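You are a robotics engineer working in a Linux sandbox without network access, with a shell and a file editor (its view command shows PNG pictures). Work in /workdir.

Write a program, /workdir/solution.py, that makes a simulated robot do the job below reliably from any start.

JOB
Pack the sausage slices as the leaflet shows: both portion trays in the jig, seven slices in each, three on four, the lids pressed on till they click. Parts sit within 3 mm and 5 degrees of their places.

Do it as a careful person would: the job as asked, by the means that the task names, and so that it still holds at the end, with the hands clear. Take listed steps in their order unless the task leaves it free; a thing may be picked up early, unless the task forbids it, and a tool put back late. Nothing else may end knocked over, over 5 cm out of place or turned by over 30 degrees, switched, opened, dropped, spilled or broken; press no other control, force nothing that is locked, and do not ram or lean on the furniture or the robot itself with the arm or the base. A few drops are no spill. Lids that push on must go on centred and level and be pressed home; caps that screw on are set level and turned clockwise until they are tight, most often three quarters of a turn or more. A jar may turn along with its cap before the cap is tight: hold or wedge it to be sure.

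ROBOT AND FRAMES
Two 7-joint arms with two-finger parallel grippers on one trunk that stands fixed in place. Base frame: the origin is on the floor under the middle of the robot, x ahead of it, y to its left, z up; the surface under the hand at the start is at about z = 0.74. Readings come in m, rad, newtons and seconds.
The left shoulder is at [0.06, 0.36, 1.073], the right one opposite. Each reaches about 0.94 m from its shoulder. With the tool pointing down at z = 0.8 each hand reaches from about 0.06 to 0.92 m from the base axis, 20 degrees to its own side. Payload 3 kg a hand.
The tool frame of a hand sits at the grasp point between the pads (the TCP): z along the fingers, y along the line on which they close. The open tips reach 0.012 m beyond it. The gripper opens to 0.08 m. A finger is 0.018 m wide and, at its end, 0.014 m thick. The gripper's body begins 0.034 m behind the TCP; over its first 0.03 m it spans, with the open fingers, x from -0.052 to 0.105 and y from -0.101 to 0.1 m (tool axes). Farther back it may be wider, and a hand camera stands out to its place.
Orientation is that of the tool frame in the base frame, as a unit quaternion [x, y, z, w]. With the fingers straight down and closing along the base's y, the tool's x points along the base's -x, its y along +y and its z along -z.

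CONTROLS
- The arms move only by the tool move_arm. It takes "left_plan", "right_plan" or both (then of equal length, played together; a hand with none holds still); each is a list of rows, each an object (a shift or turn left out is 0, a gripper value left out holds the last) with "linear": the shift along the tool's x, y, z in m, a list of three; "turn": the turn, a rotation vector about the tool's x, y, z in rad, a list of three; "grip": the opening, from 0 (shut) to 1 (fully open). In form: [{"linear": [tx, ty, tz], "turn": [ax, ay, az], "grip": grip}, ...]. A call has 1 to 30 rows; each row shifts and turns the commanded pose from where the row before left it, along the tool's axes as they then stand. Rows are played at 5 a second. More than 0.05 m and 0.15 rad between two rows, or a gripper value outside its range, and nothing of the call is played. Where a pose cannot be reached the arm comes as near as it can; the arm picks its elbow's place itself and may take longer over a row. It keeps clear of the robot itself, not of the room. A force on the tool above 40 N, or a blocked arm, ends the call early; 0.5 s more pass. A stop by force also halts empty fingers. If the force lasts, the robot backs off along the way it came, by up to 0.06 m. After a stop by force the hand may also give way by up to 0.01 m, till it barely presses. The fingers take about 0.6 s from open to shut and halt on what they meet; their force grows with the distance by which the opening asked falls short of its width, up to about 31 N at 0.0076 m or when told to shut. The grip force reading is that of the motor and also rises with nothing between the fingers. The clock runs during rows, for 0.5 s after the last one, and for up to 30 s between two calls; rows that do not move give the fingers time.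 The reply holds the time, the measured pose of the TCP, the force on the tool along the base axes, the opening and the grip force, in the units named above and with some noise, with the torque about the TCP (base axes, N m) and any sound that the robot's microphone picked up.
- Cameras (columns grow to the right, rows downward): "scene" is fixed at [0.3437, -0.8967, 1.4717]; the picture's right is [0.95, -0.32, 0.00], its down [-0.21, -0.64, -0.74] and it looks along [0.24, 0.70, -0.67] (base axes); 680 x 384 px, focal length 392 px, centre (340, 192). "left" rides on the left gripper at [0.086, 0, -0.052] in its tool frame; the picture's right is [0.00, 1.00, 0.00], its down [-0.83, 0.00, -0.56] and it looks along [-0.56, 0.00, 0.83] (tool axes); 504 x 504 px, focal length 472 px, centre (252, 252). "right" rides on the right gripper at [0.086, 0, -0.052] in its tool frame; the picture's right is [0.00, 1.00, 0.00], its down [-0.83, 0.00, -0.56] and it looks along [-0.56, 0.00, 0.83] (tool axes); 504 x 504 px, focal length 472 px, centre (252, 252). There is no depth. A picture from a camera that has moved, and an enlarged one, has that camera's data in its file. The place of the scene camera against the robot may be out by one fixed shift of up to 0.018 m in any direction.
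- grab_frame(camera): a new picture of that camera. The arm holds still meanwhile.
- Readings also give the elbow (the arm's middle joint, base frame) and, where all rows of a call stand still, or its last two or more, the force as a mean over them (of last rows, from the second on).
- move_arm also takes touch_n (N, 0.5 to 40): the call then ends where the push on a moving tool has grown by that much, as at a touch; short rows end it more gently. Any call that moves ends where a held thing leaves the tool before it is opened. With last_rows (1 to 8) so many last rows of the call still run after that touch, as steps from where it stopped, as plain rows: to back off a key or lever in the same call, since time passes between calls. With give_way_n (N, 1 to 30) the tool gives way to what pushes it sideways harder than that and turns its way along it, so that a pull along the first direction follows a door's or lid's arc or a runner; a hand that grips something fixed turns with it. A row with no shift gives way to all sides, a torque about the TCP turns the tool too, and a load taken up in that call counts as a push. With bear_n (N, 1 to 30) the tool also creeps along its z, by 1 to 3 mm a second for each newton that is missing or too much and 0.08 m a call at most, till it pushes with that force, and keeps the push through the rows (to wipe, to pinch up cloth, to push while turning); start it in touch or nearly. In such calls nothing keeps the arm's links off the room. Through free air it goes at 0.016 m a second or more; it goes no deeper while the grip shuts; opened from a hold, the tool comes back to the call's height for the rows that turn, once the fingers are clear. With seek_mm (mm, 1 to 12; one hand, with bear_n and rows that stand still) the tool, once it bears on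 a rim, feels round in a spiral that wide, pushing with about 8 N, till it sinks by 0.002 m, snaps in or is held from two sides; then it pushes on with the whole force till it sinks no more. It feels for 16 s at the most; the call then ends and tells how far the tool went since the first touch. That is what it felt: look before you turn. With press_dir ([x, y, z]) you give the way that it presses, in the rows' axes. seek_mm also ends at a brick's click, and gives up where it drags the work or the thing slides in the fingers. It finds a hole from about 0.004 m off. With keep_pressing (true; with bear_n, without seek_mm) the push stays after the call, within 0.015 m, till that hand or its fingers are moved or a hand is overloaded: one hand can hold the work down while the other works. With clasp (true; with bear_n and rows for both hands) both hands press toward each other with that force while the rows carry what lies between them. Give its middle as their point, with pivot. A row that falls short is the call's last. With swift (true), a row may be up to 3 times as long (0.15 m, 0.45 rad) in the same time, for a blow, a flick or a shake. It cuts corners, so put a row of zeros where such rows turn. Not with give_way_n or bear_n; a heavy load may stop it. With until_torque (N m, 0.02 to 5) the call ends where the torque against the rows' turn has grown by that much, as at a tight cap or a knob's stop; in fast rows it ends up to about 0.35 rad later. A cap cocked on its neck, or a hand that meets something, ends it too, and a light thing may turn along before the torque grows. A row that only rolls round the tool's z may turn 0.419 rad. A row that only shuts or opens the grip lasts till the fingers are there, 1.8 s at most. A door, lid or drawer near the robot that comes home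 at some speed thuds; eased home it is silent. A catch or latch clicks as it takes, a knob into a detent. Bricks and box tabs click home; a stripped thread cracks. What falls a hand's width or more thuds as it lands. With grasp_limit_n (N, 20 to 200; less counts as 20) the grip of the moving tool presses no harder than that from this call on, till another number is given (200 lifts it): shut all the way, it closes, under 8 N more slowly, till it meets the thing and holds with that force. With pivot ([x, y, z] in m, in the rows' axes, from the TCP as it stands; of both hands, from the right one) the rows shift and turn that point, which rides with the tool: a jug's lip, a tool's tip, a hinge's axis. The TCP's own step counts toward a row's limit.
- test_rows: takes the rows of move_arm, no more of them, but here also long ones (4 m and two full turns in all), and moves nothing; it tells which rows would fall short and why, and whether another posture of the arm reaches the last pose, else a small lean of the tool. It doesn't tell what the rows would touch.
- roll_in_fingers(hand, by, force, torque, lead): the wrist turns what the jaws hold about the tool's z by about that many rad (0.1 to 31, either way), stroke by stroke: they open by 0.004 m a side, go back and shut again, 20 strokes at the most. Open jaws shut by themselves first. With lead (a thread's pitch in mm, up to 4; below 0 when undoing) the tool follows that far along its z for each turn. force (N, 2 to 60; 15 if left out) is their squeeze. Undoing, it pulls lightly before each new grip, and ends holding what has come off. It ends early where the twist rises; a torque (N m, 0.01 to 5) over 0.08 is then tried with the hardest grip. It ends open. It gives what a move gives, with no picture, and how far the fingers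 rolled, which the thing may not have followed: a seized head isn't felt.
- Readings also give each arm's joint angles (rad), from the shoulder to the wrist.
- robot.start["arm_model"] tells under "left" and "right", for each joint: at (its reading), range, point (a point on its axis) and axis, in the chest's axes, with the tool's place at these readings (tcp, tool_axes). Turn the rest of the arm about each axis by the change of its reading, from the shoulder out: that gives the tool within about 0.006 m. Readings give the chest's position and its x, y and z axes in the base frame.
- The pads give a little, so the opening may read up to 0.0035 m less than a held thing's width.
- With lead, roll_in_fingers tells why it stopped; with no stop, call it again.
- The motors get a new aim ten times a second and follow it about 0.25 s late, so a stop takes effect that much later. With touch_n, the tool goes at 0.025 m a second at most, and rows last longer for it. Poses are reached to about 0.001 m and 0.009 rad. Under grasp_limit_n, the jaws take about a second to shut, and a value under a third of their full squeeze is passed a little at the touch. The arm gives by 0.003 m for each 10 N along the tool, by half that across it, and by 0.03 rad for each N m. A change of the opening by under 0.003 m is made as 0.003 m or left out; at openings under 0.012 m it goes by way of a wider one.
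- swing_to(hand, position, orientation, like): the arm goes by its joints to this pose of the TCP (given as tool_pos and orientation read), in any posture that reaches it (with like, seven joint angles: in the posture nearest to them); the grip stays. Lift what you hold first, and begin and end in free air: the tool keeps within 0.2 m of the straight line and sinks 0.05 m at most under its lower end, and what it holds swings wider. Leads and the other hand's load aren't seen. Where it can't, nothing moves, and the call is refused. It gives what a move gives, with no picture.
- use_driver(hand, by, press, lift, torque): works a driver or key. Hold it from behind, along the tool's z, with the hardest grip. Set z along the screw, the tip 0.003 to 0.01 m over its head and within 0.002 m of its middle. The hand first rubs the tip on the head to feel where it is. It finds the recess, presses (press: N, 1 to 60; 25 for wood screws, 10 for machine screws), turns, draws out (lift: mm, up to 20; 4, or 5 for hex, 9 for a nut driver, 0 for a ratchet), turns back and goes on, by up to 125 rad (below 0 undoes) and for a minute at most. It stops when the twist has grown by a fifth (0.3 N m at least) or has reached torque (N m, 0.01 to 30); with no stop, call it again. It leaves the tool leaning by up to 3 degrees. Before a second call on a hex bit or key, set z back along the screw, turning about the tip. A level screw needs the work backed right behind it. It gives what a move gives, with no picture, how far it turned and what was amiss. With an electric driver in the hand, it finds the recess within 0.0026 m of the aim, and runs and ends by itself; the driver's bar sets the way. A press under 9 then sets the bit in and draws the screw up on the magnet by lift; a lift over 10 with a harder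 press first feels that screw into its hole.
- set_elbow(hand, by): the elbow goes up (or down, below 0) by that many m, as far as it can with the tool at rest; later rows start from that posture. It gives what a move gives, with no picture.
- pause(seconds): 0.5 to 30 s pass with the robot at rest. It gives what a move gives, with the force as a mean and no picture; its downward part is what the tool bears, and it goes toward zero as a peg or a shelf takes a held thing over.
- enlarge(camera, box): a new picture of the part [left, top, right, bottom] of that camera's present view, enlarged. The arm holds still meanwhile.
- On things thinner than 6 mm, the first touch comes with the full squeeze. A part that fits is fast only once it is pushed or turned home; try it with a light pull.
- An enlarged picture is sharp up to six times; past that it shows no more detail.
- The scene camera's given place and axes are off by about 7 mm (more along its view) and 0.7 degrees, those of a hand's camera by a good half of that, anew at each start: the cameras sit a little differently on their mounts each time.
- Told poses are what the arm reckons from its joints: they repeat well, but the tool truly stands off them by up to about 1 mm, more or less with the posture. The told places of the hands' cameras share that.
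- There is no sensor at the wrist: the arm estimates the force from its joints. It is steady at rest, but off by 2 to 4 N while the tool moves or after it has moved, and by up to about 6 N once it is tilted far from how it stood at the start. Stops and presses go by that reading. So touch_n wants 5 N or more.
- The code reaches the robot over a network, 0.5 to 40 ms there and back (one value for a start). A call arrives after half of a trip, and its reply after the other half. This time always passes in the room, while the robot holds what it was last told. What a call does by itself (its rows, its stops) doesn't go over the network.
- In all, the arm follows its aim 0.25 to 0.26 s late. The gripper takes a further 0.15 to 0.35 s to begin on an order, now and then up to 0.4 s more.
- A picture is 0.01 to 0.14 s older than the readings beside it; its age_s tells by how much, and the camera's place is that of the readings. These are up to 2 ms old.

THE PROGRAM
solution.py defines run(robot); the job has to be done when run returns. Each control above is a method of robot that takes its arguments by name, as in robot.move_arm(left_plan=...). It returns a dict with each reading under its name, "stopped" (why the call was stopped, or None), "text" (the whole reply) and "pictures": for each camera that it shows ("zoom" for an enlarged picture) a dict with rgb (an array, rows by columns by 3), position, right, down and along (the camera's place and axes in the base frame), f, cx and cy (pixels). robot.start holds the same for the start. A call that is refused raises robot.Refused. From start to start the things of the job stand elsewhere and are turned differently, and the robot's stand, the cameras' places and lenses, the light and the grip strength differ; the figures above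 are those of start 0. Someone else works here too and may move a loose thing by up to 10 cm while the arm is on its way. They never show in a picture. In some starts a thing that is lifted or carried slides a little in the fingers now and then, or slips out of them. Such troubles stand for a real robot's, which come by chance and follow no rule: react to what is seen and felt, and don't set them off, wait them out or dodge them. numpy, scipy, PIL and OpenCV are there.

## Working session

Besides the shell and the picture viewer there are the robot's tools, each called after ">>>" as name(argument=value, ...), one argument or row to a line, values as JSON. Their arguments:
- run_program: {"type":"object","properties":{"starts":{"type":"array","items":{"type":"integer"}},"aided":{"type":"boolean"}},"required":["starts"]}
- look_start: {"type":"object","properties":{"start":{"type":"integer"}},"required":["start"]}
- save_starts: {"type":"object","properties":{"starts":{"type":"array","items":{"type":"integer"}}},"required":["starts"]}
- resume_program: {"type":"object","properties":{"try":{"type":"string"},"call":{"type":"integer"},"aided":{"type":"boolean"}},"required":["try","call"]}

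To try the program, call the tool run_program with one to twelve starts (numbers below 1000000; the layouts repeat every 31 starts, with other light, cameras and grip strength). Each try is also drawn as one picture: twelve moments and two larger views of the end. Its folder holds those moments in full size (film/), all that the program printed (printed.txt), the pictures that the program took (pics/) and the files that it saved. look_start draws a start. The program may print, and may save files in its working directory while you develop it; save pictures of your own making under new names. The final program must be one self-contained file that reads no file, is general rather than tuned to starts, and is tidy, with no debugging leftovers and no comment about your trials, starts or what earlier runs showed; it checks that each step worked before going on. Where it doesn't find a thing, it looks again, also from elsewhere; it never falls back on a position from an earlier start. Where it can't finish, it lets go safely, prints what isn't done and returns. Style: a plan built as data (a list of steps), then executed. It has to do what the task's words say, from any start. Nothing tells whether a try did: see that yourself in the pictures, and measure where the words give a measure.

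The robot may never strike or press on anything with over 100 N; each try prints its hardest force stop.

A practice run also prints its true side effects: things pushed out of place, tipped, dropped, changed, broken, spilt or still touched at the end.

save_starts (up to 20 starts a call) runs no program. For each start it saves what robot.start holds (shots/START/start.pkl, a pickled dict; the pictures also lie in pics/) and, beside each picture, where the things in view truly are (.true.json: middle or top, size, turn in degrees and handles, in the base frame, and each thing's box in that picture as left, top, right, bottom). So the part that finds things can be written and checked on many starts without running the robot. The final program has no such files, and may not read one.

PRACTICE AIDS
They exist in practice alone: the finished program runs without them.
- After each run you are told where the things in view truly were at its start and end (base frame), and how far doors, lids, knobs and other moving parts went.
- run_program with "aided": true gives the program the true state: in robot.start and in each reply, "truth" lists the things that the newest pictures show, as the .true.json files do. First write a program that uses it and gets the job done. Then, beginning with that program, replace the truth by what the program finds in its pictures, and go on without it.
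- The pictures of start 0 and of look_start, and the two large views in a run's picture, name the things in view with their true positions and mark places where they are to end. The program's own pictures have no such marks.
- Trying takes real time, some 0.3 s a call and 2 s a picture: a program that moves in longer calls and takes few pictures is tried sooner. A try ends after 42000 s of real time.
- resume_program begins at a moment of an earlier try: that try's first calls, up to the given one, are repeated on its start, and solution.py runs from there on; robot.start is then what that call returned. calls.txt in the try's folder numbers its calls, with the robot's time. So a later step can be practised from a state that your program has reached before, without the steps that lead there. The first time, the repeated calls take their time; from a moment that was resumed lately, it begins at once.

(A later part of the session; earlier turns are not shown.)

```bash
cd /workdir && cat src/e_job.py
```

```text
# ---------------------------------------------------------------- the job

# layer is 0 or 1; index counts slices from the middle of the tray.
Step = namedtuple("Step", "action side layer index", defaults=(None, None, None))
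SIDES = ("right", "left")
LAYERS = [(-1.5, 1.5, -0.5, 0.5), (-1, 1, 0)]
PLAN = (
    [Step("calibrate", side) for side in SIDES]
    + [Step("survey")]
    + [Step("load_tray", side) for side in SIDES]
    + [Step("lay_slice", side, layer, index) for layer in (0, 1) for side in SIDES for index in LAYERS[layer]]
    + [Step(action, side) for side in SIDES for action in ("set_lid", "press_lid")]
    + [Step("centre_pack", side) for side in SIDES]
    + [Step("stand_clear")]
)
MOST_TROUBLES = 8           # for one step
GOOD_FIT = 0.4              # a thing is nudged if it is off by more than this share of what the job allows


def describe(step):
    return " ".join(str(part) for part in step if part is not None)


def misfit(pose, goal):
    """How far a pose is from its goal, as a share of what the job allows."""
    return max(pose.distance(goal) / 0.003, abs(wrap(pose.yaw - goal.yaw, np.pi)) / np.radians(5))


class Packer(Handler):
    """Carries out the steps of the plan, and puts right what goes wrong between them."""

    def __init__(self, robot):
        super().__init__(robot)
        self.jig = None
        self.done = {}          # for each finished step, the thing that it packed or None
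        self.seats = {}         # for each side, the pose of the tray in its pocket
        self.unchecked = set()  # the sides whose packs were touched since the last look into them
        self.troubles = Counter()

    def pending(self):
        return [step for step in PLAN if step not in self.done]

    def pack(self, side):
        return {step: thing for step, thing in self.done.items() if thing and step.side == side}

    def loose(self, shape):
        return [thing for thing in self.things
                if thing.shape is shape and not thing.astray and thing not in self.done.values()]

    def place(self, step):
        """Where the thing of a step belongs."""
        if step.action == "load_tray":
            return self.jig @ Pose([0, SIGN[step.side] * POCKET_Y, 0])
        if step.action == "lay_slice":
            inside = Pose.of([step.index * PITCH, 0, PLATE + (step.layer + 0.5) * SLICE_THICKNESS], -np.pi / 2)
        else:
            inside = Pose([0, 0, LID_HOME])
        return self.seats[step.side] @ inside

    def servers(self, side):
        """The arms that reach all of a pack, the readier first."""
        return [arm for arm in self.arms_by_readiness() if arm.side == side or all(
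            arm.stretch(self.seats[side] @ Pose([x, 0, 0.02])) < arm.STRETCH for x in (-0.06, 0.06))]

    def look_at_pack(self, side, height, distance):
        """A view down on a pack, from a little elsewhere after each trouble with the present step."""
        slant = SLANTS[self.troubles[self.pending()[0]] % len(SLANTS)] / 2
        return self.look_at(self.servers(side)[0], self.seats[side].apply([0, 0, height]), distance, slant)

    def find_jig(self):
        for arm in self.arms.values():
            for view in self.lookouts(arm):
                for glimpse in search(view, JIG, self.table + PLATE, 4, 0.01, seen=0.5):
                    pose = self.sight(arm, JIG, glimpse.pose, 0.38, 0.01)
                    if pose is not None:
                        return Pose.of(pose.p, wrap(pose.yaw, np.pi))
        raise Trouble("the jig wasn't found")

    def fetch(self, candidates, plans):
        """Take the candidate with the cheapest of the plans (cost, grasp, goal); returns that goal."""
        def cheapest(things, arms):
            options = [plan for thing in things for grasp in self.grasps(thing, arms) for plan in plans(grasp)]
            if not options:
                things[0].astray = True
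                raise Trouble(f"there is no way to take a {things[0].shape.name}")
            return min(options, key=lambda plan: plan[0])[1:]

        grasp, _ = cheapest(candidates, self.arms.values())
        arm, thing, shape = grasp.arm, grasp.thing, grasp.thing.shape
        if shape is SLICE:
            self.hover(grasp)
            result = measure([arm.look()], shape, thing.pose, 0.01)
            pose = result.pose if result.good(0.5, 0.6) else None
        else:
            pose = self.sight(arm, shape, thing.pose, 0.25)
        if pose is not None:
            thing.pose = pose
            grasp, goal = cheapest([thing], [arm])
            self.hover(grasp)
            result = measure([arm.look()], shape, pose, 0.004)
            if result.good(0.1, 0.5) and result.pose.distance(pose) < 0.007:
                self.take(grasp)
                return goal
        thing.astray = True
        raise Trouble(f"a {shape.name} is no longer where it was seen")

    def fetch_for(self, shape, step):
        """Take a tray or a lid, which may go in either way round; returns its goal."""
        def plans(grasp):
            arm, thing = grasp.arm, grasp.thing
            for goal in self.place(step).both_ways():
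                put = goal @ thing.pose.inverse() @ grasp.aim
                if arm.reaches(put) and put.tilt > -0.15:
                    yield (grasp.cost + 5 * thing.pose.distance(goal) + 0.3 * abs(arm.turn(grasp.aim, put))
                           + put.lean - 10 * (thing.rescues > 0)), grasp, goal

        return self.fetch(self.loose(shape), plans)

    def fetch_slice(self, step):
        """Take a slice from a pack's own side with the hand upright, by way of a nearer spot if need be."""
        def plans(grasp):
            arm, hold = grasp.arm, grasp.aim.inverse() @ grasp.thing.pose
            upright = (hold.lean < 0.02 and abs(hold.p[0]) < 0.003
                       and abs(arm.wrist_turn(goal @ hold.inverse())) < arm.WRIST_SWING - 0.2)
            if arm in servers and upright:
                yield grasp.cost, grasp, goal
            else:
                yield grasp.cost + (3 if arm in servers else 5), grasp, None

        goal, servers = self.place(step), self.servers(step.side)
        needed = sum(other.action == step.action and other.side == step.side for other in self.pending())
        candidates = sorted(self.loose(SLICE), key=lambda thing: -SIGN[step.side] * thing.pose.p[1])[:needed]
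        for _ in range(4):
            if self.fetch(candidates, plans) is not None:
                return goal
            candidates = [self.load.thing]
            self.set_down(servers)
            if candidates[0].astray:
                raise Trouble("there is no free spot for a slice")
        raise Trouble("no slice could be taken upright")

    # The steps.

    def calibrate(self, step):
        """Find the jig and its height with one arm, and how that arm's camera sits on its mount."""
        arm, sign = self.arms[step.side], SIGN[step.side]
        jig = self.jig or self.find_jig()
        probe = jig @ Pose([0, sign * POCKET_Y, TIP])
        self.travel(arm, probe.shifted(z=0.035), NARROW_OPENING)
        if not arm.feel(probe.shifted(z=-0.02), step=0.002):
            raise Trouble("the jig's plate wasn't felt")
        jig = jig.at(arm.hand.z - TIP)
        views = []
        for yaw, tilt, distance in JIG_VIEWS:
            point = jig.apply([0, sign * (0.09 if distance < 0.28 else 0.01), 0])
            aim = arm.viewing(point, distance, -sign * np.radians(yaw), tilt)
            if arm.reaches(aim):
                self.travel(arm, aim, FULL_OPENING)
                views.append(arm.look())
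                for post in JIG_POSTS:
                    views[-1].hide(jig.apply(post))
        result = fit(views, JIG, jig, [0.02, 0.02, 0, 0, 0, 0.05], 0.016, arm.mount)
        if len(views) < 4 or not result.good(0.25, 0.75):
            arm.mount[:] = 0
            raise Trouble(f"the {arm.side} camera couldn't be calibrated")
        self.jig = self.jig or result.pose
        arm.base = self.jig @ result.pose.inverse()
        self.table, self.things = self.jig.z - PLATE, [Thing(JIG, self.jig)]

    def survey(self, _):
        """Find the trays, slices, lids and steel sheets. What isn't seen counts as astray and is looked for next."""
        views = [view for arm in self.arms_by_readiness() for view in self.lookouts(arm)]
        for shape, count, apart in ((TRAY, 2, 0.1), (SLICE, 14, 0.03), (LID, 2, 0.1)):
            z = self.table + RESTING_HEIGHT[shape.name]
            fits = distinct([result for view in views for result in search(view, shape, z, count + 1)], apart)[:count]
            self.things += [Thing(shape, result.pose) for result in fits]
            self.things += [Thing(shape, self.jig, astray=True) for _ in range(count - len(fits))]
        self.spots = sorted((thing.pose for thing in self.loose(SLICE)), key=lambda pose: pose.p[1])
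        for row in (self.spots[:7], self.spots[-7:]) if len(self.spots) >= 7 else ():
            x, y, _ = np.array([spot.p for spot in row]).T
            guess = Pose.of([x.mean(), y.mean(), self.table], -np.polyfit(y, x, 1)[0])
            self.things.append(Thing(SHEET, measure(views, SHEET, guess, 0.014).pose))

    def load_tray(self, step):
        goal = self.fetch_for(TRAY, step)
        arm, put = self.load.arm, goal @ self.load.hold.inverse()
        self.carry(put)
        arm.settle(put.at(arm.hand.z))
        arm.feel(put.shifted(z=0.016))
        arm.feel(put.shifted(z=-0.004), step=0.002)
        tray = self.release(0.02)
        probe = self.place(step) @ Pose([PITCH / 2, 0, PLATE + TIP])
        if not arm.reaches(probe):
            probe = probe.both_ways()[1]
        self.travel(arm, probe.shifted(z=0.05), NARROW_OPENING)
        arm.feel(probe.shifted(z=0.016))
        arm.feel(probe.shifted(z=-0.005), step=0.002)
        if arm.hand.z > probe.z + 0.002:
            raise Trouble("the tray doesn't sit on the jig's plate")
        tray.astray, self.seats[step.side] = False, self.place(step)
        self.spots.append(tray.berth.levelled().at(self.table + SLICE_THICKNESS / 2))
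        self.unchecked.add(step.side)
        return tray

    def lay_slice(self, step):
        goal = self.fetch_slice(step)
        arm, floor = self.load.arm, goal.z - (step.layer + 0.5) * SLICE_THICKNESS
        at_end = abs(step.index) > 1
        if at_end:
            goal = goal @ Pose([0, -np.sign(step.index) * 0.01525, 0])
        beside = any(step._replace(index=index) in self.done
                     for index in ((-0.5, 0.5) if at_end else (step.index - 1, step.index + 1)))
        # The tips stay over the slices beside the place, else over the lower layer or the ribs of the tray's floor.
        tips = floor + step.layer * SLICE_THICKNESS + (0.012 if beside else 0.0025 if step.layer else 0.0075)
        over = (goal @ self.load.hold.inverse()).levelled()
        aside = over @ Pose([-0.065, 0, 0])     # From here the slice's end isn't seen against other slices.
        self.carry(aside if step.layer and arm.reaches(aside) else over)
        arm.lower((goal @ self.measure_load().inverse()).levelled().at(tips + TIP), 0.003)
        self.unchecked.add(step.side)
        thing = self.release(0.039)
        if at_end:
            self.push_to_end(arm, step, tips - 0.001)
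        thing.astray = False
        return thing

    def push_to_end(self, arm, step, tips):
        """A finger doesn't fit between an end slice and the wall, so the slice is pushed the last of the way."""
        tray = self.seats[step.side]
        start = Pose.of([*tray.p[:2], tips + TIP], arm.hand.yaw)
        arm.rise(start.z + 0.022)
        arm.move(start.at(arm.hand.z), opening=NARROW_OPENING)
        arm.lower(start, 0.002)
        way = abs(step.index) * PITCH + 0.0005 - SLICE_WIDTH / 2 - FINGER - arm.reading("gripper_width") / 2
        outward = np.sign(step.index) * tray.R[:, 0]
        arm.feel(start.shifted(*way * outward), 12)
        arm.move(start.shifted(*(way - 0.004) * outward).shifted(z=0.002))

    def gauge_seat(self, side):
        """Measure a tray from two opposite sides, which cancels what is left of the camera's error."""
        arm, seat, fits = self.arms[side], self.seats[side], []
        for turn in (-np.pi / 2, np.pi / 2):
            aim = arm.viewing(seat.apply([0, 0, 0.02]), 0.215, arm.bearing(seat) + turn, 0.5)
            if arm.reaches(aim):
                self.travel(arm, aim, FULL_OPENING)
                fits.append(measure([arm.look()], TRAY, seat, 0.005))
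        poses = [result.pose for result in fits if result.good(0.5, 0.6)]
        if len(poses) == 2:
            first, second = poses
            self.seats[side] = Pose.of((first.p + second.p) / 2, first.yaw + wrap(second.yaw - first.yaw) / 2)

    def set_lid(self, step):
        self.gauge_seat(step.side)
        goal = self.fetch_for(LID, step)
        arm = self.load.arm
        self.carry(goal @ self.load.hold.inverse())
        put = goal @ self.measure_load().inverse()
        arm.settle(put.at(arm.hand.z))
        for each in self.arms.values():
            each.clicked = False
        arm.feel(put.shifted(z=0.01))
        arm.feel(put, 6, 0.002)
        lid = self.release()
        pose = goal if self.clicked else self.sight(arm, LID, goal, 0.19, 0.004)
        if pose is None or pose.distance(goal) > 0.007:
            raise Trouble("the lid doesn't lie centred on its tray")
        lid.astray = False
        return lid

    def press_lid(self, step):
        """Press with the finger tips, in the middle and then toward each end, till the lid clicks."""
        arm, home = self.servers(step.side)[0], self.place(step)
        for x in (0, -0.045, 0.045):
            if self.clicked or not self.press(arm, home @ Pose([x, 0, TIP])):
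                break
        if not self.clicked:
            self.lose(Step("set_lid", step.side), "the lid didn't click")

    def press(self, arm, aim):
        """Feel whether the lid lies down on its rim, and return that. If so, press it, ever a little harder."""
        aim = min(filter(arm.reaches, aim.both_ways()), key=lambda way: abs(arm.turn(arm.hand, way)), default=aim)
        self.travel(arm, aim.shifted(z=0.025), NARROW_OPENING)
        arm.settle(aim.shifted(z=0.025))
        seated = any(arm.feel(aim.shifted(z=-0.003), 6, 0.002) and arm.hand.z < aim.z + 0.0035 for _ in range(2))
        for _ in range(20):
            if not seated or arm.clicked or arm.reading("contact_force")[2] > 33:
                break
            arm.play(arm.rows(arm.hand.shifted(z=-0.001), 0.01) + [{}, {}])
        arm.move(aim.shifted(z=0.025), 0.01)
        return seated

    def centre_pack(self, step):
        """Slide a closed pack to the middle of its pocket, which is measured in the same picture."""
        lid = self.done[Step("set_lid", step.side)]
        for nudges_left in (3, 2, 1, 0):
            view = self.look_at_pack(step.side, LID_HOME, 0.35)
            label = measure([view], LID, self.place(step), 0.006)
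            for post in JIG_POSTS:
                view.hide(self.jig.apply(post))
            for seat in self.seats.values():
                view.hide(seat.apply(np.r_[rectangle(0.16, 0.114, 0), rectangle(0.168, 0.122, 0.036)]))
            plate = measure([view], JIG, self.jig, 0.005)
            if not (label.good(0.6, 0.6) and plate.good(0.03, 0.7)):
                raise Trouble("the closed pack isn't clearly seen in its pocket")
            lid.pose, goal = label.pose, plate.pose @ Pose([0, SIGN[step.side] * POCKET_Y, LID_HOME])
            if misfit(lid.pose, goal) < (0.3 if nudges_left else 1):
                return
            if nudges_left:
                self.shift(lid, goal)
        raise Trouble("the pack won't stay in the middle of its pocket")

    def stand_clear(self, _):
        for arm in self.arms.values():
            self.park(arm)

    # Between the steps.

    def put_right(self):
        """Deal with a thing left in the hand, with things astray and with packs that were touched."""
        if self.load:
            self.load.arm.wait()
            if self.load.arm.holding:
                self.set_down(self.arms.values())
            else:
                self.release()
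        for thing in self.things:
            for _ in range(5):
                if thing.astray:
                    self.rescue(thing)
            if thing.astray:
                raise Trouble(f"a {thing.shape.name} couldn't be got free")
        for side in sorted(self.unchecked):
            self.check_pack(side)
            self.unchecked.remove(side)

    def lose(self, step, why):
        self.done.pop(step).astray = True
        raise Trouble(why)

    def rescue(self, thing):
        """Find a thing that fell or was moved, and get it out of the way of the packs."""
        thing.rescues += 1
        self.locate(thing)
        near = {side for side in SIDES if self.pack(side) and Step("set_lid", side) not in self.done
                and thing.pose.distance(self.seats[side]) < 0.2}
        self.unchecked |= near
        if thing.shape is SLICE:
            self.rescue_slice(thing)
        elif near and thing.pose.z > self.table + RESTING_HEIGHT[thing.shape.name] + 0.008:
            self.uncover(thing)
        else:
            thing.astray = False

    def uncover(self, thing):
        """Take a tray or a lid off an open pack and back to its berth."""
        grasps = [grasp for grasp in self.grasps(thing, self.arms.values())
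                  if self.berthings(grasp.arm, thing, grasp.aim.inverse() @ thing.pose)]
        if not grasps:
            raise Trouble(f"there is no way to take a {thing.shape.name} off the pack")
        self.put_by(min(grasps, key=lambda grasp: grasp.cost))

    def put_by(self, grasp):
        self.hover(grasp)
        self.take(grasp)
        self.set_down(self.arms.values())

    def rescue_slice(self, thing):
        """A slice goes back on a sheet. If it is hemmed in, it is first dragged free, unless it lies in a place."""
        grasp = min(self.grasps(thing, self.arms.values()), key=lambda grasp: grasp.cost, default=None)
        gaps = [step for step in self.pending() if step.action == "lay_slice" and step.layer == self.pending()[0].layer
                and coincide(thing.pose, self.place(step))]
        if grasp and thing.rescues % 3:
            self.put_by(grasp)
        elif gaps:
            self.done[gaps[0]], thing.astray = thing, False
        else:
            self.drag(thing, self.room_for(thing))

    def check_pack(self, side):
        """Look down into an open pack, and nudge the slices that aren't well within their bounds."""
        pack, nudges = self.pack(side), Counter()
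        slices = [step for step in pack if step.action == "lay_slice"]
        while pack:
            view = self.look_at_pack(side, 0.02, 0.215)
            self.measure_tray(view, Step("load_tray", side))
            off = [step for step in slices if self.measure_slice(view, step) > GOOD_FIT and nudges[step] < 3]
            if not off:
                break
            nudges[off[0]] += 1
            self.drag(pack[off[0]], [self.place(off[0]) @ pack[off[0]].pose.inverse()])
        for step in nudges:
            if misfit(pack[step].pose, self.place(step)) > 1:
                self.lose(step, "a slice won't stay in its place")

    def measure_tray(self, view, step):
        result = measure([view], TRAY, self.place(step), 0.005)
        if result.good(0.5, 0.6):
            self.seats[step.side] = result.pose
        elif len(self.pack(step.side)) == 1:
            self.lose(step, "the tray isn't seen in its pocket")
        self.done[step].pose = self.seats[step.side]

    def measure_slice(self, view, step):
        """Measure a packed slice, unless another lies on it; returns its misfit."""
        thing = self.done[step]
        thing.pose = goal = self.place(step)
        if not any(step._replace(layer=step.layer + 1, index=step.index + half) in self.done for half in (-0.5, 0.5)):
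            guesses = [goal @ Pose([0, y, 0]) for y in (0, 0.005, -0.005)]
            result = best_fit([view], SLICE, guesses, [0.006, 0.006, 0, 0, 0, 0.1], 0.005)
            if not result.good(0.5, 0.45):
                self.lose(step, "a slice isn't seen in its place")
            thing.pose = result.pose
        return misfit(thing.pose, goal)

    def give_up(self):
        """Lay down what is held, right where it is, and take the hands away."""
        if self.load:
            with suppress(Trouble):
                self.load.arm.feel(self.load.arm.hand.at(self.table + TIP))
                self.release()
        for arm in self.arms.values():
            with suppress(Trouble):
                self.park(arm)


def run(robot):
    packer = Packer(robot)
    while packer.pending():
        try:
            packer.put_right()
            step = packer.pending()[0]
            packer.done[step] = getattr(packer, step.action)(step)
        except Trouble as trouble:
            step = packer.pending()[0]
            print(f"{describe(step)}: {trouble}")
            packer.troubles[step] += 1
            if packer.troubles[step] > MOST_TROUBLES:
                packer.give_up()
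                print("Not done:", "; ".join(map(describe, packer.pending())))
                return
```

```bash
cd /workdir && cat src/c_arm.py src/d_handle.py
```

```text
# ---------------------------------------------------------------- arms

def hand_points(opening, closed):
    """Points on the underside of the hand, and of the room that its fingers sweep as they shut to a width."""
    along = np.linspace(-FINGER_WIDTH / 2, FINGER_WIDTH / 2, 7)
    finger = np.r_[lattice(along, np.linspace(closed / 2, opening / 2 + FINGER, 9), [-TIP]),
                   lattice(along, [opening / 2 + FINGER + 0.004], [0.014])]
    body = lattice(np.linspace(-0.105, 0.052, 33), np.linspace(-0.101, 0.101, 42), [0.034])
    return np.r_[finger, finger * [1, -1, 1], body]


class Arm:
    """One arm. Its aims are poses of the hand: at the TCP, with z up the fingers and the camera toward -x."""

    TOOL = Pose([0, 0, 0], np.diag([-1.0, 1.0, -1.0]))
    CAMERA = Pose.of([-0.086, 0.0, 0.052], tilt=-0.593)     # it looks down its z
    WRIST = 0.207           # from the TCP to the wrist's centre
    WRIST_MIDDLE, WRIST_SWING = -0.785, 2.70
    FOLD, STRETCH = 0.235, 0.707            # how near to the shoulder the wrist may be, and how far from it
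    UPPER_ARM, FOREARM = 0.327, 0.393

    def __init__(self, robot, side):
        self.robot, self.side = robot, side
        self.reply = robot.start
        self.base = Pose([0, 0, 0])     # turns this arm's own reckoning into the one that both arms share
        self.mount = np.zeros(6)        # how the camera sits off its told pose
        self.parked = False
        self.stuck = False              # whether it couldn't follow a move
        self.clicked = False            # whether a click was heard since this was last cleared

    def reading(self, name):
        return self.reply[f"{self.side}_{name}"]

    @property
    def hand(self):
        axes = Rotation.from_quat(self.reading("orientation")).as_matrix()
        return self.base @ Pose(self.reading("tool_pos"), axes) @ self.TOOL

    @property
    def holding(self):
        return self.reading("finger_force") > 6.0 and self.reading("gripper_width") > 0.0015

    @property
    def elbow_up(self):
        """Whether the elbow is over the line from the shoulder to the wrist, and hasn't swung aside."""
        normal = np.cross(self.wrist(self.hand), self.reading("elbow") - SHOULDER[self.side])
        return abs(normal[2]) < 0.35 * np.linalg.norm(normal)

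    def bearing(self, aim):
        x, y, _ = aim.p - SHOULDER[self.side]
        return np.arctan2(y, x)

    def wrist_turn(self, aim):
        """How far the last joint is from the middle of its range at this aim."""
        return wrap(SIGN[self.side] * (aim.yaw - self.bearing(aim)) - self.WRIST_MIDDLE)

    def turn(self, start, end):
        """The change of yaw between two aims, the way round that the wrist allows."""
        return (self.bearing(end) - self.bearing(start)
                + SIGN[self.side] * (self.wrist_turn(end) - self.wrist_turn(start)))

    def wrist(self, aim):
        """The way from the shoulder to the wrist's hinge, which stands off the tool's axis."""
        centre, axis = aim.apply([0, 0, self.WRIST]) - SHOULDER[self.side], aim.R[:, 2]
        across = centre - (centre @ axis) * axis
        return centre - 0.088 * across / np.linalg.norm(across)

    def stretch(self, aim):
        return np.linalg.norm(self.wrist(aim))

    def bend(self, aim):
        """The angle from the forearm down to the tool, with the elbow up. Near zero the wrist is apt to flip."""
        (*way, z), length = self.wrist(aim), self.stretch(aim)
        corner = np.arccos(np.clip((length ** 2 + self.FOREARM ** 2 - self.UPPER_ARM ** 2)
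                                   / (2 * length * self.FOREARM), -1, 1))
        forearm = np.arctan2(np.hypot(*way), -z) - corner - 0.212
        return forearm + np.arctan2(aim.R[:2, 2] @ way / np.hypot(*way), aim.R[2, 2])

    def reaches(self, aim, with_ease=False):
        fold, bend = (0.28, 0.5) if with_ease else (self.FOLD, 0.0)
        return (abs(self.wrist_turn(aim)) <= self.WRIST_SWING and fold <= self.stretch(aim) <= self.STRETCH
                and self.bend(aim) >= bend)

    def viewing(self, point, distance, yaw, tilt, roll=0.0):
        """The aim that puts a point in the middle of the camera's picture."""
        return Pose.of(point, yaw, tilt, roll) @ Pose(-self.CAMERA.apply([0, 0, -distance]))

    def viewpoint(self, point, distance, slant):
        """The handiest aim from which the camera sees a point along a line with this slant (x, y), or None."""
        def cost(aim):
            line = (aim @ self.CAMERA).R[:, 2]
            return 8 * np.linalg.norm(line[:2] - slant) + 0.2 * abs(self.turn(self.hand, aim)) + abs(aim.roll)

        aims = [self.viewing(point, distance, *angles) for angles in
                product(np.radians(np.arange(-180, 180, 15)), (0.0, 0.15, 0.3, 0.45, 0.55), (-0.25, 0.0, 0.25))]
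        return next((aim for aim in sorted(aims, key=cost) if self.reaches(aim, with_ease=True)), None)

    def call(self, control, **arguments):
        try:
            self.reply = control(**arguments)
        except self.robot.Refused as refusal:
            raise Trouble(f"a move of the {self.side} arm was refused: {refusal}") from refusal
        self.clicked |= bool(re.search("heard.*(snap|click)", self.reply["text"]))

    def play(self, rows, **options):
        """Play rows; returns why they were stopped, if they were."""
        for first in range(0, len(rows), 30):
            self.call(self.robot.move_arm, **{f"{self.side}_plan": rows[first:first + 30]}, **options)
            if self.reply["stopped"]:
                break
        return self.reply["stopped"]

    def rows(self, aim, step):
        """The rows of a way from the measured pose to an aim that is straight for both the TCP and the wrist."""
        start = last = self.hand
        first, final = (rotvec(pose.R @ pose.levelled().R.T) for pose in (start, aim))
        way, lean, turn = aim.p - start.p, final - first, self.turn(start, aim)
        count = int(max(np.linalg.norm(way) / step, (np.linalg.norm(lean) + abs(turn)) / 0.13)) + 1
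        rows = []
        for share in np.arange(1, count + 1) / count:
            pose = Pose(start.p + share * way, rot(first + share * lean) @ rot([0, 0, start.yaw + share * turn]))
            change, last = (last @ self.TOOL).inverse() @ pose @ self.TOOL, pose
            rows.append({"linear": change.p.tolist(), "turn": rotvec(change.R).tolist()})
        return rows

    def arrived(self, aim, within):
        miss = aim.inverse() @ self.hand
        return np.linalg.norm(miss.p) < within and np.linalg.norm(rotvec(miss.R)) < 12 * within

    def move(self, aim, step=0.04, opening=None):
        """Go straight to an aim through free air: in short legs while the elbow is aside and could meet the room."""
        start, self.parked = self.hand, False
        for leg in range(6):
            rows = self.rows(aim, step)
            if leg < 3 and self.hand.distance(aim) > 0.08 and not self.elbow_up:
                self.call(self.robot.set_elbow, hand=self.side, by=0.2)
                rows = self.rows(aim, step)[:None if self.elbow_up else 4]
            if opening is not None:
                rows[0]["grip"] = opening / FULL_OPENING
            if self.play(rows + [{}, {}]):
                raise Trouble(f"the {self.side} arm was stopped: {self.reply['stopped']}")
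            if self.arrived(aim, 0.004):
                return
        self.stuck = True
        self.play(self.rows(start, step) + [{}, {}])
        raise Trouble(f"the {self.side} arm fell short of {np.round(aim.p, 3)}")

    def untangle(self, rest):
        """If the arm got stuck or its wrist has flipped, go up and swing to a resting pose in a plain posture."""
        if self.stuck or abs(self.reading("joint angles")[4]) > 1.5:
            self.play(self.rows(self.hand.at(max(self.hand.z, rest.z - 0.06)), 0.02) + [{}, {}])
            if self.hand.z > rest.z - 0.15:
                self.call(self.robot.swing_to, hand=self.side, position=rest.p.tolist(),
                          orientation=Rotation.from_matrix((rest @ self.TOOL).R).as_quat().tolist(),
                          like=list(self.robot.start[f"{self.side}_joint angles"]))
            self.stuck = False

    def settle(self, aim):
        """Make up for what friction in the joints has left of the way to an aim."""
        for _ in range(3):
            if not self.arrived(aim, 0.0008):
                self.move(aim, 0.015)

    def feel(self, aim, force=7.0, step=0.004, **options):
        """Go slowly toward an aim; returns whether a touch cut the way short."""
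        stopped = self.play(self.rows(aim, step), touch_n=force, **options)
        if stopped and "left the tool" in stopped:
            raise Trouble(f"the {self.side} arm was stopped: {stopped}")
        return bool(stopped)

    def lower(self, aim, slack):
        """Come straight down on an aim, ready to stop; a touch may end the way this far above it."""
        self.settle(aim.at(self.hand.z))
        if not self.feel(aim):
            self.settle(aim)
        elif self.hand.z > aim.z + slack and self.feel(aim) and self.hand.z > aim.z + slack:
            raise Trouble(f"the {self.side} hand met something on its way down")

    def rise(self, z):
        if self.hand.z < z - 0.003:
            self.move(self.hand.at(z), 0.02)

    def wait(self):
        self.play([{}, {}])

    def grip(self, opening):
        self.play([{"grip": opening / FULL_OPENING}], grasp_limit_n=20)

    def look(self):
        """A view from the hand's camera, without the fingers."""
        view = View(self.robot.grab_frame(camera=self.side)["pictures"][self.side], self.base, self.mount)
        inside = self.reading("gripper_width") / 2
        for sign in (-1, 1):
            across = sign * np.array([inside - 0.001, inside + FINGER + 0.003])
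            view.hide(self.hand.apply(lattice([-0.0105, 0.01], across, [-TIP - 0.001, 0.04])))
        return view


# ---------------------------------------------------------------- the table and what lies on it

# places: frames on a thing's top whose y is the line on which the fingers close; bite: how far the tips go below
# that top, at best and at the least; squeezes: the openings asked, one after the other, till the thing is held.
Grip = namedtuple("Grip", "places width bite least_bite openings squeezes")
GRIPS = {
    "tray": Grip([Pose([x, y, TRAY_HEIGHT]) for x in (0, -0.025, 0.025) for y in (-0.0555, 0.0555)],
                 0.003, 0.018, 0.005, (0.028, 0.016), (0.0,)),
    "slice": Grip([Pose([x, 0, SLICE_THICKNESS / 2]) for x in (0, -0.012, 0.012, -0.024, 0.024)],
                  0.030, 0.008, 0.004, (0.046, 0.042, 0.039), (0.028, 0.0245, 0.021)),
    "lid": Grip([Pose([x, 0, 0]) for x in (0, -0.03, 0.03)], 0.043, 0.010, 0.005, (0.062,), (0.035,)),
}
RESTING_HEIGHT = {"tray": 0.0, "slice": PLATE + SLICE_THICKNESS / 2, "lid": LID_HEIGHT}
LOOKOUTS = {
    "right": [(0.58, -0.10), (0.44, -0.08), (0.48, -0.28), (0.54, -0.44), (0.54, -0.60),
              (0.74, -0.54), (0.74, -0.34), (0.76, -0.14)],
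    "left": [(0.54, 0.06), (0.44, 0.06), (0.48, 0.20), (0.54, 0.34), (0.54, 0.48),
             (0.74, 0.42), (0.74, 0.23), (0.76, 0.04)],
}
SEARCH_GRID = [Pose(p) for p in lattice([0.46, 0.63, 0.80], np.arange(-0.66, 0.6, 0.15), [0])]
JIG_VIEWS = [(0, 0.55, 0.34), (0, 0.0, 0.33), (45, 0.1, 0.20), (90, 0.5, 0.36), (90, 0.0, 0.30),
             (135, 0.1, 0.20), (180, 0.3, 0.34), (180, 0.0, 0.24), (-45, 0.3, 0.25)]
SLANTS = np.array([(0.0, 0.0), (-0.2, -0.3), (-0.2, 0.3), (0.35, 0.0)])

Grasp = namedtuple("Grasp", "cost arm thing aim opening")
Load = namedtuple("Load", "arm thing hold opening")      # hold: the thing's pose in the hand's frame


class Thing:
    def __init__(self, shape, pose, astray=False):
        self.shape, self.pose = shape, pose
        self.astray = astray    # whether it may have left that pose
        self.origin = pose      # where it was last taken up
        self.berth = None       # where it was first taken up
        self.rescues = 0


class Handler:
    """Knows where things lie, and finds, takes, carries and sets down any of them."""

    def __init__(self, robot):
        self.arms = {side: Arm(robot, side) for side in ("right", "left")}
        self.table = NOMINAL_TABLE
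        self.things = []
        self.spots = []         # poses in which a slice may be put by
        self.load = None

    def relief(self, without):
        return Relief(self.table, [thing.pose.apply(body) for thing in self.things for body in thing.shape.bodies
                                   if thing is not without and not thing.astray])

    @property
    def clicked(self):
        return any(arm.clicked for arm in self.arms.values())

    def arms_by_readiness(self):
        return sorted(self.arms.values(), key=lambda arm: arm.parked)

    def rest(self, arm):
        return Pose([0.42, SIGN[arm.side] * 0.48, self.table + 0.29])

    def park(self, arm):
        if not arm.parked:
            arm.untangle(self.rest(arm))
            arm.rise(self.table + 0.14)
            arm.move(self.rest(arm))
            arm.parked = True

    def travel(self, arm, aim, opening):
        """Bring an empty hand to an aim, over everything on the table and with the other arm out of the way."""
        for other in self.arms.values():
            if other is not arm:
                self.park(other)
        arm.untangle(self.rest(arm))
        height = self.table + (0.13 if any(thing.astray for thing in self.things) else 0.075)
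        arm.rise(height)
        arm.move(aim.at(max(aim.z, height)), opening=opening)
        if aim.z < height:
            arm.move(aim, 0.02)

    def lookouts(self, arm):
        for x, y in LOOKOUTS[arm.side]:
            self.travel(arm, arm.viewing([x, y, self.table], 0.40, 0.0, 0.45 if x < 0.6 else 0.15), FULL_OPENING)
            yield arm.look()

    def look_at(self, arm, point, distance, slant=(0.0, 0.0)):
        aim = arm.viewpoint(point, distance, slant)
        if aim is None:
            raise Trouble(f"the {arm.side} camera can't be brought over {np.round(point, 3)}")
        self.travel(arm, aim, FULL_OPENING)
        return arm.look()

    def sight(self, arm, shape, guess, distance, rise=0.0):
        """The pose of a thing near a guess, seen from a second and a third side if need be; or None."""
        for slant in SLANTS[:3]:
            result = measure([self.look_at(arm, guess.p, distance, slant)], shape, guess, 0.01, rise)
            if result.good(0.6, 0.65):
                return result.pose
        return None

    def locate(self, thing):
        """Find a thing anew, however it lies: first along the way that it last went, then ever farther off."""
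        shape, relief = thing.shape, self.relief(thing)
        known = [other.pose for other in self.things if other.shape is shape and not other.astray]
        way = np.linspace(thing.pose.p, thing.origin.p, 1 + round(thing.pose.distance(thing.origin) / 0.13))
        slants = SLANTS @ rot([0, 0, thing.rescues - 1])[:2, :2]        # from other sides each time
        for place in [*map(Pose, way), *sorted(SEARCH_GRID, key=thing.pose.distance)]:
            for _ in range(2):
                point = place.at(self.table + 0.015).p
                arm = min(self.arms.values(), key=lambda arm: arm.stretch(Pose(point)) + 0.1 * arm.parked)
                views = [self.look_at(arm, point, 0.26 if shape is SLICE else 0.33, slant) for slant in slants]
                pose = find_stray(views, shape, self.table + RESTING_HEIGHT[shape.name], known, relief)
                if pose is None:
                    break
                if pose.distance(place) < 0.06:
                    thing.pose = pose
                    return
                place = pose
        raise Trouble(f"a {shape.name} wasn't found")

    @staticmethod
    def reaching(arm, frame, depth, roll=0.0):
        """The aim with the finger tips this deep under a frame, tilted as little as the reach allows; or None."""
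        for tilt in [np.clip(frame.tilt, -0.15, 0.5), *np.arange(0, 0.66, 0.05)]:
            skew = tilt - frame.tilt
            height = TIP * np.cos(skew) + FINGER_WIDTH / 2 * abs(np.sin(skew)) - depth
            aim = Pose.of(frame.apply([0, 0, height]), frame.yaw, tilt, roll)
            if arm.reaches(aim):
                return aim
        return None

    def grasps(self, thing, arms):
        """The ways to take a thing that are in reach and leave room for the hand."""
        grip, relief = GRIPS[thing.shape.name], self.relief(thing)
        hands = {opening: hand_points(opening, grip.width) for opening in grip.openings}
        frames = [(place, frame) for place in grip.places for frame in (thing.pose @ place).both_ways()]
        for arm, (place, frame) in product(arms, frames):
            for roll in {np.clip(frame.roll, -0.3, 0.3), 0.0} if abs(frame.roll) < 0.75 else ():
                aim = self.reaching(arm, frame, grip.bite + grip.width / 2 * abs(np.sin(frame.roll - roll)), roll)
                if aim is None:
                    continue
                awkward = arm.stretch(aim) + 20 * abs(place.p[0]) + (aim.inverse() @ frame).lean + 0.1 * arm.parked
                for opening, points in hands.items():
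                    lift = max(0.0, 0.0015 - relief.gaps(aim.apply(points)).min())
                    if grip.bite - lift >= grip.least_bite:
                        yield Grasp(awkward + 150 * lift - 30 * opening, arm, thing, aim.shifted(z=lift), opening)

    def hover(self, grasp):
        self.travel(grasp.arm, grasp.aim.shifted(z=0.06 if grasp.thing.shape is SLICE else 0.035), grasp.opening)

    def pinch(self, grasp):
        """Come down from the hover and shut the fingers, no harder than the thing needs."""
        arm, thing = grasp.arm, grasp.thing
        arm.lower(grasp.aim, 0.002)
        for opening in GRIPS[thing.shape.name].squeezes:
            arm.grip(opening)
            arm.wait()
            if arm.holding:
                return
        arm.grip(grasp.opening)
        raise Trouble(f"the {thing.shape.name} isn't between the fingers")

    def take(self, grasp):
        thing = grasp.thing
        thing.astray, thing.origin, thing.berth = True, thing.pose, thing.berth or thing.pose
        self.pinch(grasp)
        self.load = Load(grasp.arm, thing, grasp.arm.hand.inverse() @ thing.pose, grasp.opening)

    def carry(self, aim):
        """Bring the load over an aim, clear of everything on the table."""
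        arm, thing, hold, _ = self.load
        points = np.r_[hold.apply(np.concatenate(thing.shape.bodies) - [0, 0, 0.01]), [[0, 0, -TIP]]]
        hang = -min((points @ pose.R.T)[:, 2].min() for pose in (arm.hand, aim))
        height = max(self.relief(thing).heights.max(), self.table + PLATE + TRAY_HEIGHT) + 0.011 + hang
        arm.untangle(self.rest(arm))
        arm.rise(height)
        arm.move(aim.at(max(height, arm.hand.z)), 0.03)
        if not arm.holding:
            raise Trouble(f"the {thing.shape.name} is no longer in the fingers")

    def measure_load(self):
        """See where the load now is in the fingers; returns its pose in the hand's frame."""
        arm, thing, hold, _ = self.load
        shape = thing.shape
        if shape is LID:        # It gives in the grip.
            shape = shape._replace(outline=shape.outline * [1, arm.reading("gripper_width") / GRIPS["lid"].width, 1])
        guesses = [arm.hand @ hold @ Pose([x, 0, 0]) for x in (0, -0.007, 0.007)]
        result = best_fit([arm.look()], shape, guesses, [0.005, 0.001, 0.0002, 0, 0.003, 0.03], 0.006, "strength")
        if not result.good(0.2, 0.3):
            raise Trouble(f"the {thing.shape.name} isn't seen where it should be in the fingers")
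        self.load = self.load._replace(hold=arm.hand.inverse() @ result.pose)
        return self.load.hold

    def release(self, opening=None):
        arm, thing, hold, wide = self.load
        thing.pose, self.load = arm.hand @ hold, None
        arm.grip(opening or wide)
        return thing

    def set_down(self, takers):
        """Put the load by: a slice on a free spot where one of these arms can take it, anything else on its berth."""
        arm, thing, hold, _ = self.load
        options = self.stagings(takers) if thing.shape is SLICE else self.berthings(arm, thing, hold)
        _, aim, spot = min(options, key=lambda option: option[0], default=(0, thing.pose @ hold.inverse(), None))
        self.carry(aim)
        arm.lower(aim, 0.02)
        self.release()
        if spot is not None:
            thing.pose, thing.astray = thing.pose.levelled().at(spot.z), False

    @staticmethod
    def berthings(arm, thing, hold):
        """The ways to put a thing back on its berth: (cost, aim, None)."""
        aims = [way @ hold.inverse() for way in (thing.berth or thing.pose).both_ways()]
        return [(abs(arm.turn(arm.hand, aim)), aim, None) for aim in aims if arm.reaches(aim)]

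    def stagings(self, takers):
        """The ways to lay the held slice on a free spot: (cost, aim, spot)."""
        arm, thing, hold, _ = self.load
        relief = self.relief(thing)
        room = lattice(np.linspace(-0.045, 0.045, 19), np.linspace(-0.028, 0.028, 12), [0])
        lowest = np.r_[hold.apply(oval(0.044, 0.0, 0, -SLICE_THICKNESS / 2)), lattice([-0.009, 0.009], [0], [-TIP])]
        for spot in (way for spot in self.spots for way in spot.both_ways()):
            if relief.under(spot.apply(room)).max() > spot.z:
                continue
            level = spot @ hold.inverse()
            tilts = sorted(np.arange(0, 0.66, 0.05), key=lambda tilt: abs(tilt - level.tilt))
            aim = next(filter(arm.reaches, (Pose.of(level.p, level.yaw, tilt) for tilt in tilts)), None)
            if aim is not None:
                aim = aim.shifted(z=spot.z - SLICE_THICKNESS / 2 + 0.001 - aim.apply(lowest)[:, 2].min())
                upright = {taker: spot.both_ways()[taker.side == "right"].shifted(z=0.01) for taker in takers}
                stretch = min(taker.stretch(pick) + 2 * (not taker.reaches(pick)) for taker, pick in upright.items())
                on_table = spot.z < self.table + RESTING_HEIGHT["slice"] - 0.001
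                yield stretch + on_table + 0.2 * abs(aim.tilt - level.tilt) + 0.1 * spot.distance(arm.hand), aim, spot

    def shift(self, thing, goal):
        """Slide a thing to a goal close by, without lifting it."""
        grasp = min(self.grasps(thing, self.arms.values()), key=lambda grasp: grasp.cost, default=None)
        if grasp is None:
            raise Trouble(f"there is no room to take hold of the {thing.shape.name}")
        self.hover(grasp)
        self.pinch(grasp)
        grasp.arm.feel(goal @ thing.pose.inverse() @ grasp.arm.hand, 10, 0.002)
        grasp.arm.grip(grasp.opening)

    def touches(self, thing, motion):
        """The ways to put the finger tips on a slice so that they can follow a motion: (cost, arm, aim)."""
        relief, points = self.relief(thing), hand_points(NARROW_OPENING, NARROW_OPENING)
        offsets = lattice([0, -0.02, 0.02], [0, -0.008, 0.008], [SLICE_THICKNESS / 2])
        for arm, offset, quarter in product(self.arms.values(), offsets, range(4)):
            frame = Pose.of(thing.pose.apply(offset), thing.pose.yaw + quarter * np.pi / 2)
            start = self.reaching(arm, frame, 0.0)
            if start is not None and arm.reaches(motion @ start):
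                gap = min(relief.gaps(aim.apply(points)).min() for aim in (start, motion @ start))
                yield (300 * max(0.002 - gap, 0) + 30 * np.linalg.norm(offset[:2]) + start.lean + 0.3 * arm.parked
                       + 0.5 * (quarter % 2 == 0) + 0.1 * abs(arm.turn(arm.hand, start))), arm, start

    def drag(self, thing, motions):
        """Slide a slice under a light touch of the finger tips, by the first of these changes of pose in reach."""
        for motion in motions:
            options = list(self.touches(thing, motion))
            if options:
                break
        else:
            raise Trouble("a slice can't be reached to be dragged")
        _, arm, start = min(options, key=lambda option: option[0])
        self.travel(arm, start.shifted(z=0.045), NARROW_OPENING)
        arm.settle(start.shifted(z=0.045))
        arm.feel(start.shifted(z=0.008))
        if not arm.feel(start.shifted(z=-0.008), 6, 0.002):
            raise Trouble("the slice wasn't felt under the finger tips")
        end = (motion @ arm.hand).shifted(z=-0.0005)
        arm.feel(end, 12, 0.003, **({"bear_n": 4} if end.distance(arm.hand) > 0.012 else {}))

    def room_for(self, thing):
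        """Shifts of a slice, sorted by how free their way is and how much room they make for the fingers."""
        relief = self.relief(thing)
        underside = thing.pose.apply(np.r_[oval(0.044, 0.015, 0, -0.005), oval(0.03, 0.005, 0, -0.005)])
        across = thing.pose.levelled().apply(lattice(np.linspace(-0.01, 0.01, 5), np.linspace(-0.037, 0.037, 26), [0]))

        def cost(shift):
            way = underside + np.linspace(0, 1, 20)[:, None, None] * shift
            rubbing = np.maximum(-relief.gaps(way) - 0.002, 0).mean(1)
            ground = np.median(relief.under(way[-1]))
            bumps = np.maximum(relief.under(np.r_[way[-1], across + shift]) - ground - 0.002, 0).mean()
            return 5 * (rubbing.max() - rubbing[0]) + bumps + 0.005 * np.linalg.norm(shift)

        shifts = [rot([0, 0, angle]) @ [length, 0, 0] for angle in np.radians(np.arange(0, 360, 15))
                  for length in (0.02, 0.035, 0.05, 0.08, 0.12, 0.16)]
        return map(Pose, sorted(shifts, key=cost))
```

```bash
cd /workdir && ls runs | tail -20; ls runs/031* | head -40; cat tmp/endstat.py; cat src/z_debug.py
```

```text
026_start14
027_start13
028_start12
028_start13
028_start15
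028_start16
029_start17
029_start18
029_start19
029_start44
030_start17
030_start19
030_start43
030_start46
031_start31
031_start32
031_start33
031_start34
031_start35
031_start36
runs/031_start31:
calls.txt
film
film.png
log.pkl
notes.txt
pics
printed.txt
solution.py
strays.pkl

runs/031_start32:
calls.txt
film
film.png
log.pkl
notes.txt
pics
printed.txt
solution.py
strays.pkl

runs/031_start33:
calls.txt
film
film.png
log.pkl
notes.txt
pics
printed.txt
solution.py
strays.pkl

runs/031_start34:
calls.txt
film
film.png
log.pkl
notes.txt
pics
from off import *
rows=[];trays=[]
for d in sorted(glob.glob('/workdir/runs/02[89]_*')+glob.glob('/workdir/runs/03*')):
    b=d.split('/')[-1]; run=f"{int(b[:3])}:{b.split('start')[1]}"
    try:
        r=R_(run); T=next(r.truth(n) for n in range(len(r.log),0,-1) if sum('slice' in t['name'] and 'sheet' not in t['name'] for t in r.truth(n))==14)
    except Exception: continue
    if any(t['centre'][0]>0.72 for t in T): continue
    J=r.jig['right'].p; c=np.array([0.582+0.05*round((J[0]-0.582)/0.05),-0.0787+0.05*round((J[1]+0.0787)/0.05)])
    for sg in (-1,1):
        seat=c+[0,sg*0.076]; tr=min((t for t in T if t['name']=='portion tray'),key=lambda t:np.linalg.norm(np.array(t['centre'][:2])-seat)); tp=np.array(tr['centre'][:2])
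        closed=int(b[:3])>28
        if closed: trays.append([sg,*(tp-seat)*1000])
        for t in T:
            if 'slice' in t['name'] and np.linalg.norm(np.array(t['centre'][:2])-tp)<0.08:
                e=np.array(t['centre'][:2])-tp; k=round(e[0]/0.01925); e[0]-=k*0.01925
                rows.append([sg,k,*e*1000,*(e+tp-seat)*1000,closed])
A=np.array(rows); B=np.array(trays)
for sg in (-1,1):
    print('side',sg,'tray',B[B[:,0]==sg,1:].mean(0),B[B[:,0]==sg,1:].std(0))
    for k in range(-3,4):
        m=(A[:,0]==sg)&(A[:,1]==k); print('  ',k,m.sum(),'rel mean',np.round(A[m,2:4].mean(0),2),'sd',np.round(A[m,2:4].std(0),2))
print('rel',np.sort(np.hypot(A[:,2],A[:,3]))[-12:]); C=A[A[:,6]==1]; print('abs',np.sort(np.hypot(C[:,4],C[:,5]))[-12:],len(C))


# ================================================================ development logging
import pickle as _pk, time as _time, traceback as _tb, builtins as _bi
np.set_printoptions(precision=4, suppress=True, linewidth=170)
_LOG = []; _OUT = []; _S = dict(truth=[], n=0, pic=0, quiet=0, packer=None, drops=0, said=set()); _STRAYS = []
_DROP = {}  # {'slice':0.25,'tray':0.6,'lid':0.8,'each':1,'late':0.5,'seed':3}
def _note(*a): _OUT.append(f"[{_S['n']:4d}] " + ' '.join(str(x) for x in a))
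def print(*a):
    _note('PRINT', *a)
    if not _DROP or 'Not done' in str(a[0]) or 'Traceback' in str(a[0]): _bi.print(f"[{_S['n']}]", ' '.join(map(str, a))[:700 if 'Traceback' in str(a[0]) else 130])
def _r(v, k=1000, d=1): return np.round(np.array(v, float) * k, d).tolist()
def _ang(p): return _r([p.yaw, p.tilt, p.roll], 57.3, 0)
def _true(name, p):
    T = [t for t in _S['truth'] or [] if name in t['name'] and (name != 'tray' or 'lid' not in t['name']) and 'sheet' not in t['name']]
    return min(T, key=lambda t: np.linalg.norm(np.array(t['centre']) - p), default=None)
def _err(shape, pose):
    mid = pose.apply([0, 0, dict(tray=0.016, lid=-0.011).get(shape.name, 0)])
    t = _true(shape.name, mid)
    if t is None: return ''
    c = np.array(t['centre'])
    if np.linalg.norm(c - mid) > 0.06: return 'no truth'
    dy = np.degrees(np.arctan2(pose.R[1, 0], pose.R[0, 0])) - t['yaw'] - (0 if shape.name == 'slice' else 90)
    return f"ERR {_r(mid - c)} {wrap(dy, 360 if shape.name == 'slice' else 180):.1f} tilt {np.degrees(pose.lean):.0f}/{t['tilt']}"
class _Proxy:
    def __init__(s, r):
        s.r = r; s.start = r.start; s.Refused = r.Refused; _S['truth'] = r.start.get('truth')
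        s.rng = np.random.default_rng(int(abs(r.start['right_tool_pos'][0]) * 1e5) + _DROP.get('seed', 0))
    def __getattr__(s, name):
        def call(**k):
            _S['n'] += 1
            P = _S['packer']; dropped = False
            h = 'left' if 'left_plan' in k else 'right'
            if name == 'move_arm' and P and P.load and _S.get('carrying') and len(k[h + '_plan']) > 3 and 'touch_n' not in k:
                rows = k[h + '_plan']; t = P.load.thing; far = len(rows) > 7
                if getattr(t, 'drops', 0) < _DROP.get('each', 1) and s.rng.random() < _DROP.get(t.shape.name, 0) * (1 if far else 0.1):
                    i = int(s.rng.integers(int(_DROP.get('late', 0) * len(rows)), len(rows) - 1)); t.drops = getattr(t, 'drops', 0) + 1
                    rows = [dict(w) for w in rows[:i + 2]]; rows[max(i - 1, 0)]['grip'] = (P.load.arm.reading('gripper_width') + 0.014) / FULL_OPENING
                    k = {h + '_plan': rows}; dropped = True
            r = getattr(s.r, name)(**k)
            if dropped: r = dict(r, stopped='TEST DROP left the tool'); _S['drops'] += 1
            if r.get('truth') is not None: _S['truth'] = r['truth']
            rec = dict(r)
            if r.get('pictures'):
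                _S['pic'] = _S['n']
                rec['pictures'] = {c: {a: b for a, b in p.items() if a != 'rgb'} for c, p in r['pictures'].items()}
            _LOG.append((name, k, rec))
            if name == 'swing_to': _note('    SWING', k['hand'], r[k['hand'] + '_joint angles'], r['stopped'] or '')
            if name == 'set_elbow': _note('    elbow', k['hand'], _r(r[k['hand'] + '_elbow'], d=0), r['stopped'] or '')
            if name == 'move_arm':
                extra = [l for l in r['text'].split('\n') if not l.startswith(('time_s', 'left', 'right', 'chest', 'truth', 'stopped')) and l not in _S['said']]
                _S['said'] |= {l for l in extra if 'hardest' in l}
                if extra or r['stopped']: _note('   ', h, 'STOP' if r['stopped'] else '', (r['stopped'] or '')[:150], extra or '', _r(r[h + '_tool_pos']), r[h + '_contact_force'], r[h + '_gripper_width'])
            return r
        return call
def _wrap_method(cls, name, after=None, before=None):
    f = getattr(cls, name)
    def g(self, *a, **k):
        if before: before(self, *a)
        elif after is None: _note(name, *[describe(x)[len(x.action):] if isinstance(x, Step) else x.shape.name if isinstance(x, Thing) else getattr(x, 'side', x) for x in a if isinstance(x, (str, Step, Arm, Thing))])
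        r = f(self, *a, **k)
        if after: after(self, r, *a)
        return r
    setattr(cls, name, g)
def _logged(name, loud):
    f = globals()[name]
    def g(*a, **k):
        _S['quiet'] += 1
        try: r = f(*a, **k)
        finally: _S['quiet'] -= 1
        if loud and not _S['quiet']:
            guess = a[2][0] if isinstance(a[2], list) else a[2]
            _note(f"    {name} {a[1].name} moved {_r(r.pose.p - guess.p)} {wrap(r.pose.yaw - guess.yaw) * 57.3:.1f} seen {r.seen:.2f} sup {r.support:.2f}", _err(a[1], r.pose))
        return r
    globals()[name] = g
for _n in ('fit', 'best_fit', 'measure'): _logged(_n, True)
for _n in ('search', 'find_stray'): _logged(_n, False)
_fs = find_stray
def find_stray(views, shape, z, known, relief):
    t = _time.time(); r = _fs(views, shape, z, known, relief)
    _STRAYS.append(dict(n=_S['n'], shape=shape.name, z=z, known=[(p.p, p.R) for p in known], found=r and (r.p, r.R), table=_S['packer'].table,
                        things=[(t.shape.name, t.pose.p, t.pose.R, t.astray) for t in _S['packer'].things], nviews=len(views)))
    _note(f"    stray {shape.name} {_time.time() - t:.0f}s", *(['NONE'] if r is None else [_r(r.p, d=0), _ang(r), _err(shape, r)]))
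    return r
for _n in ('calibrate', 'survey', 'load_tray', 'lay_slice', 'set_lid', 'gauge_seat', 'press_lid', 'centre_pack', 'set_down', 'rescue', 'check_pack', 'give_up'): _wrap_method(Packer, _n)
_wrap_method(Packer, '__init__', lambda s, r, *a: _S.update(packer=s))
_wrap_method(Packer, 'calibrate', lambda s, r, st: _note('    mount', _r(s.arms[st.side].mount), 'jig', _r((s.arms[st.side].base.inverse() @ s.jig).p, d=2), round((s.arms[st.side].base.inverse() @ s.jig).yaw, 5)))
_wrap_method(Packer, 'measure_load', None, lambda s: _note('    in hand'))
_wrap_method(Packer, 'survey', lambda s, r, *a: _note('    found', dict(Counter(t.shape.name for t in s.things if not t.astray))))
_wrap_method(Packer, 'pinch', lambda s, r, g: _note('    pinch', g.arm.reading('gripper_width'), g.arm.reading('finger_force')),
             lambda s, g: _note('    grasp', g.arm.side, _r(g.aim.p, d=0), _ang(g.aim), 'open', g.opening, 'hold', _r((g.aim.inverse() @ g.thing.pose).p, d=0)))
_wrap_method(Packer, 'touches', None, lambda s, t, m: _note('    DRAG', _r(t.pose.p, d=0), _r((m @ t.pose).p - t.pose.p), round(m.yaw * 57.3, 1)))
_wrap_method(Packer, 'shift', None, lambda s, t, g: _note('    SHIFT', t.shape.name, _r(g.p - t.pose.p)))
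MOST_TROUBLES = 5
_loc = Packer.locate
def _l(self, thing):
    try: return _loc(self, thing)
    except Trouble as t:
        if 'found' in str(t): raise RuntimeError('NOT FOUND')
        raise
Packer.locate = _l
_carry = Packer.carry
def _c(self, aim):
    _S['carrying'] = True
    try: return _carry(self, aim)
    finally: _S['carrying'] = False
Packer.carry = _c
_run = run
def run(robot):
    t = _time.time()
    try: _run(_Proxy(robot))
    except Exception:
        print(_tb.format_exc()[-700:] + 'Traceback')
    finally:
        _note('real', round(_time.time() - t), 's', 'drops', _S['drops'])
        open('notes.txt', 'w').write('\n'.join(_OUT) + '\n')
        _pk.dump(({k: v for k, v in robot.start.items() if k != 'pictures'}, _LOG), open('log.pkl', 'wb'))
        _pk.dump(_STRAYS, open('strays.pkl', 'wb'))
```

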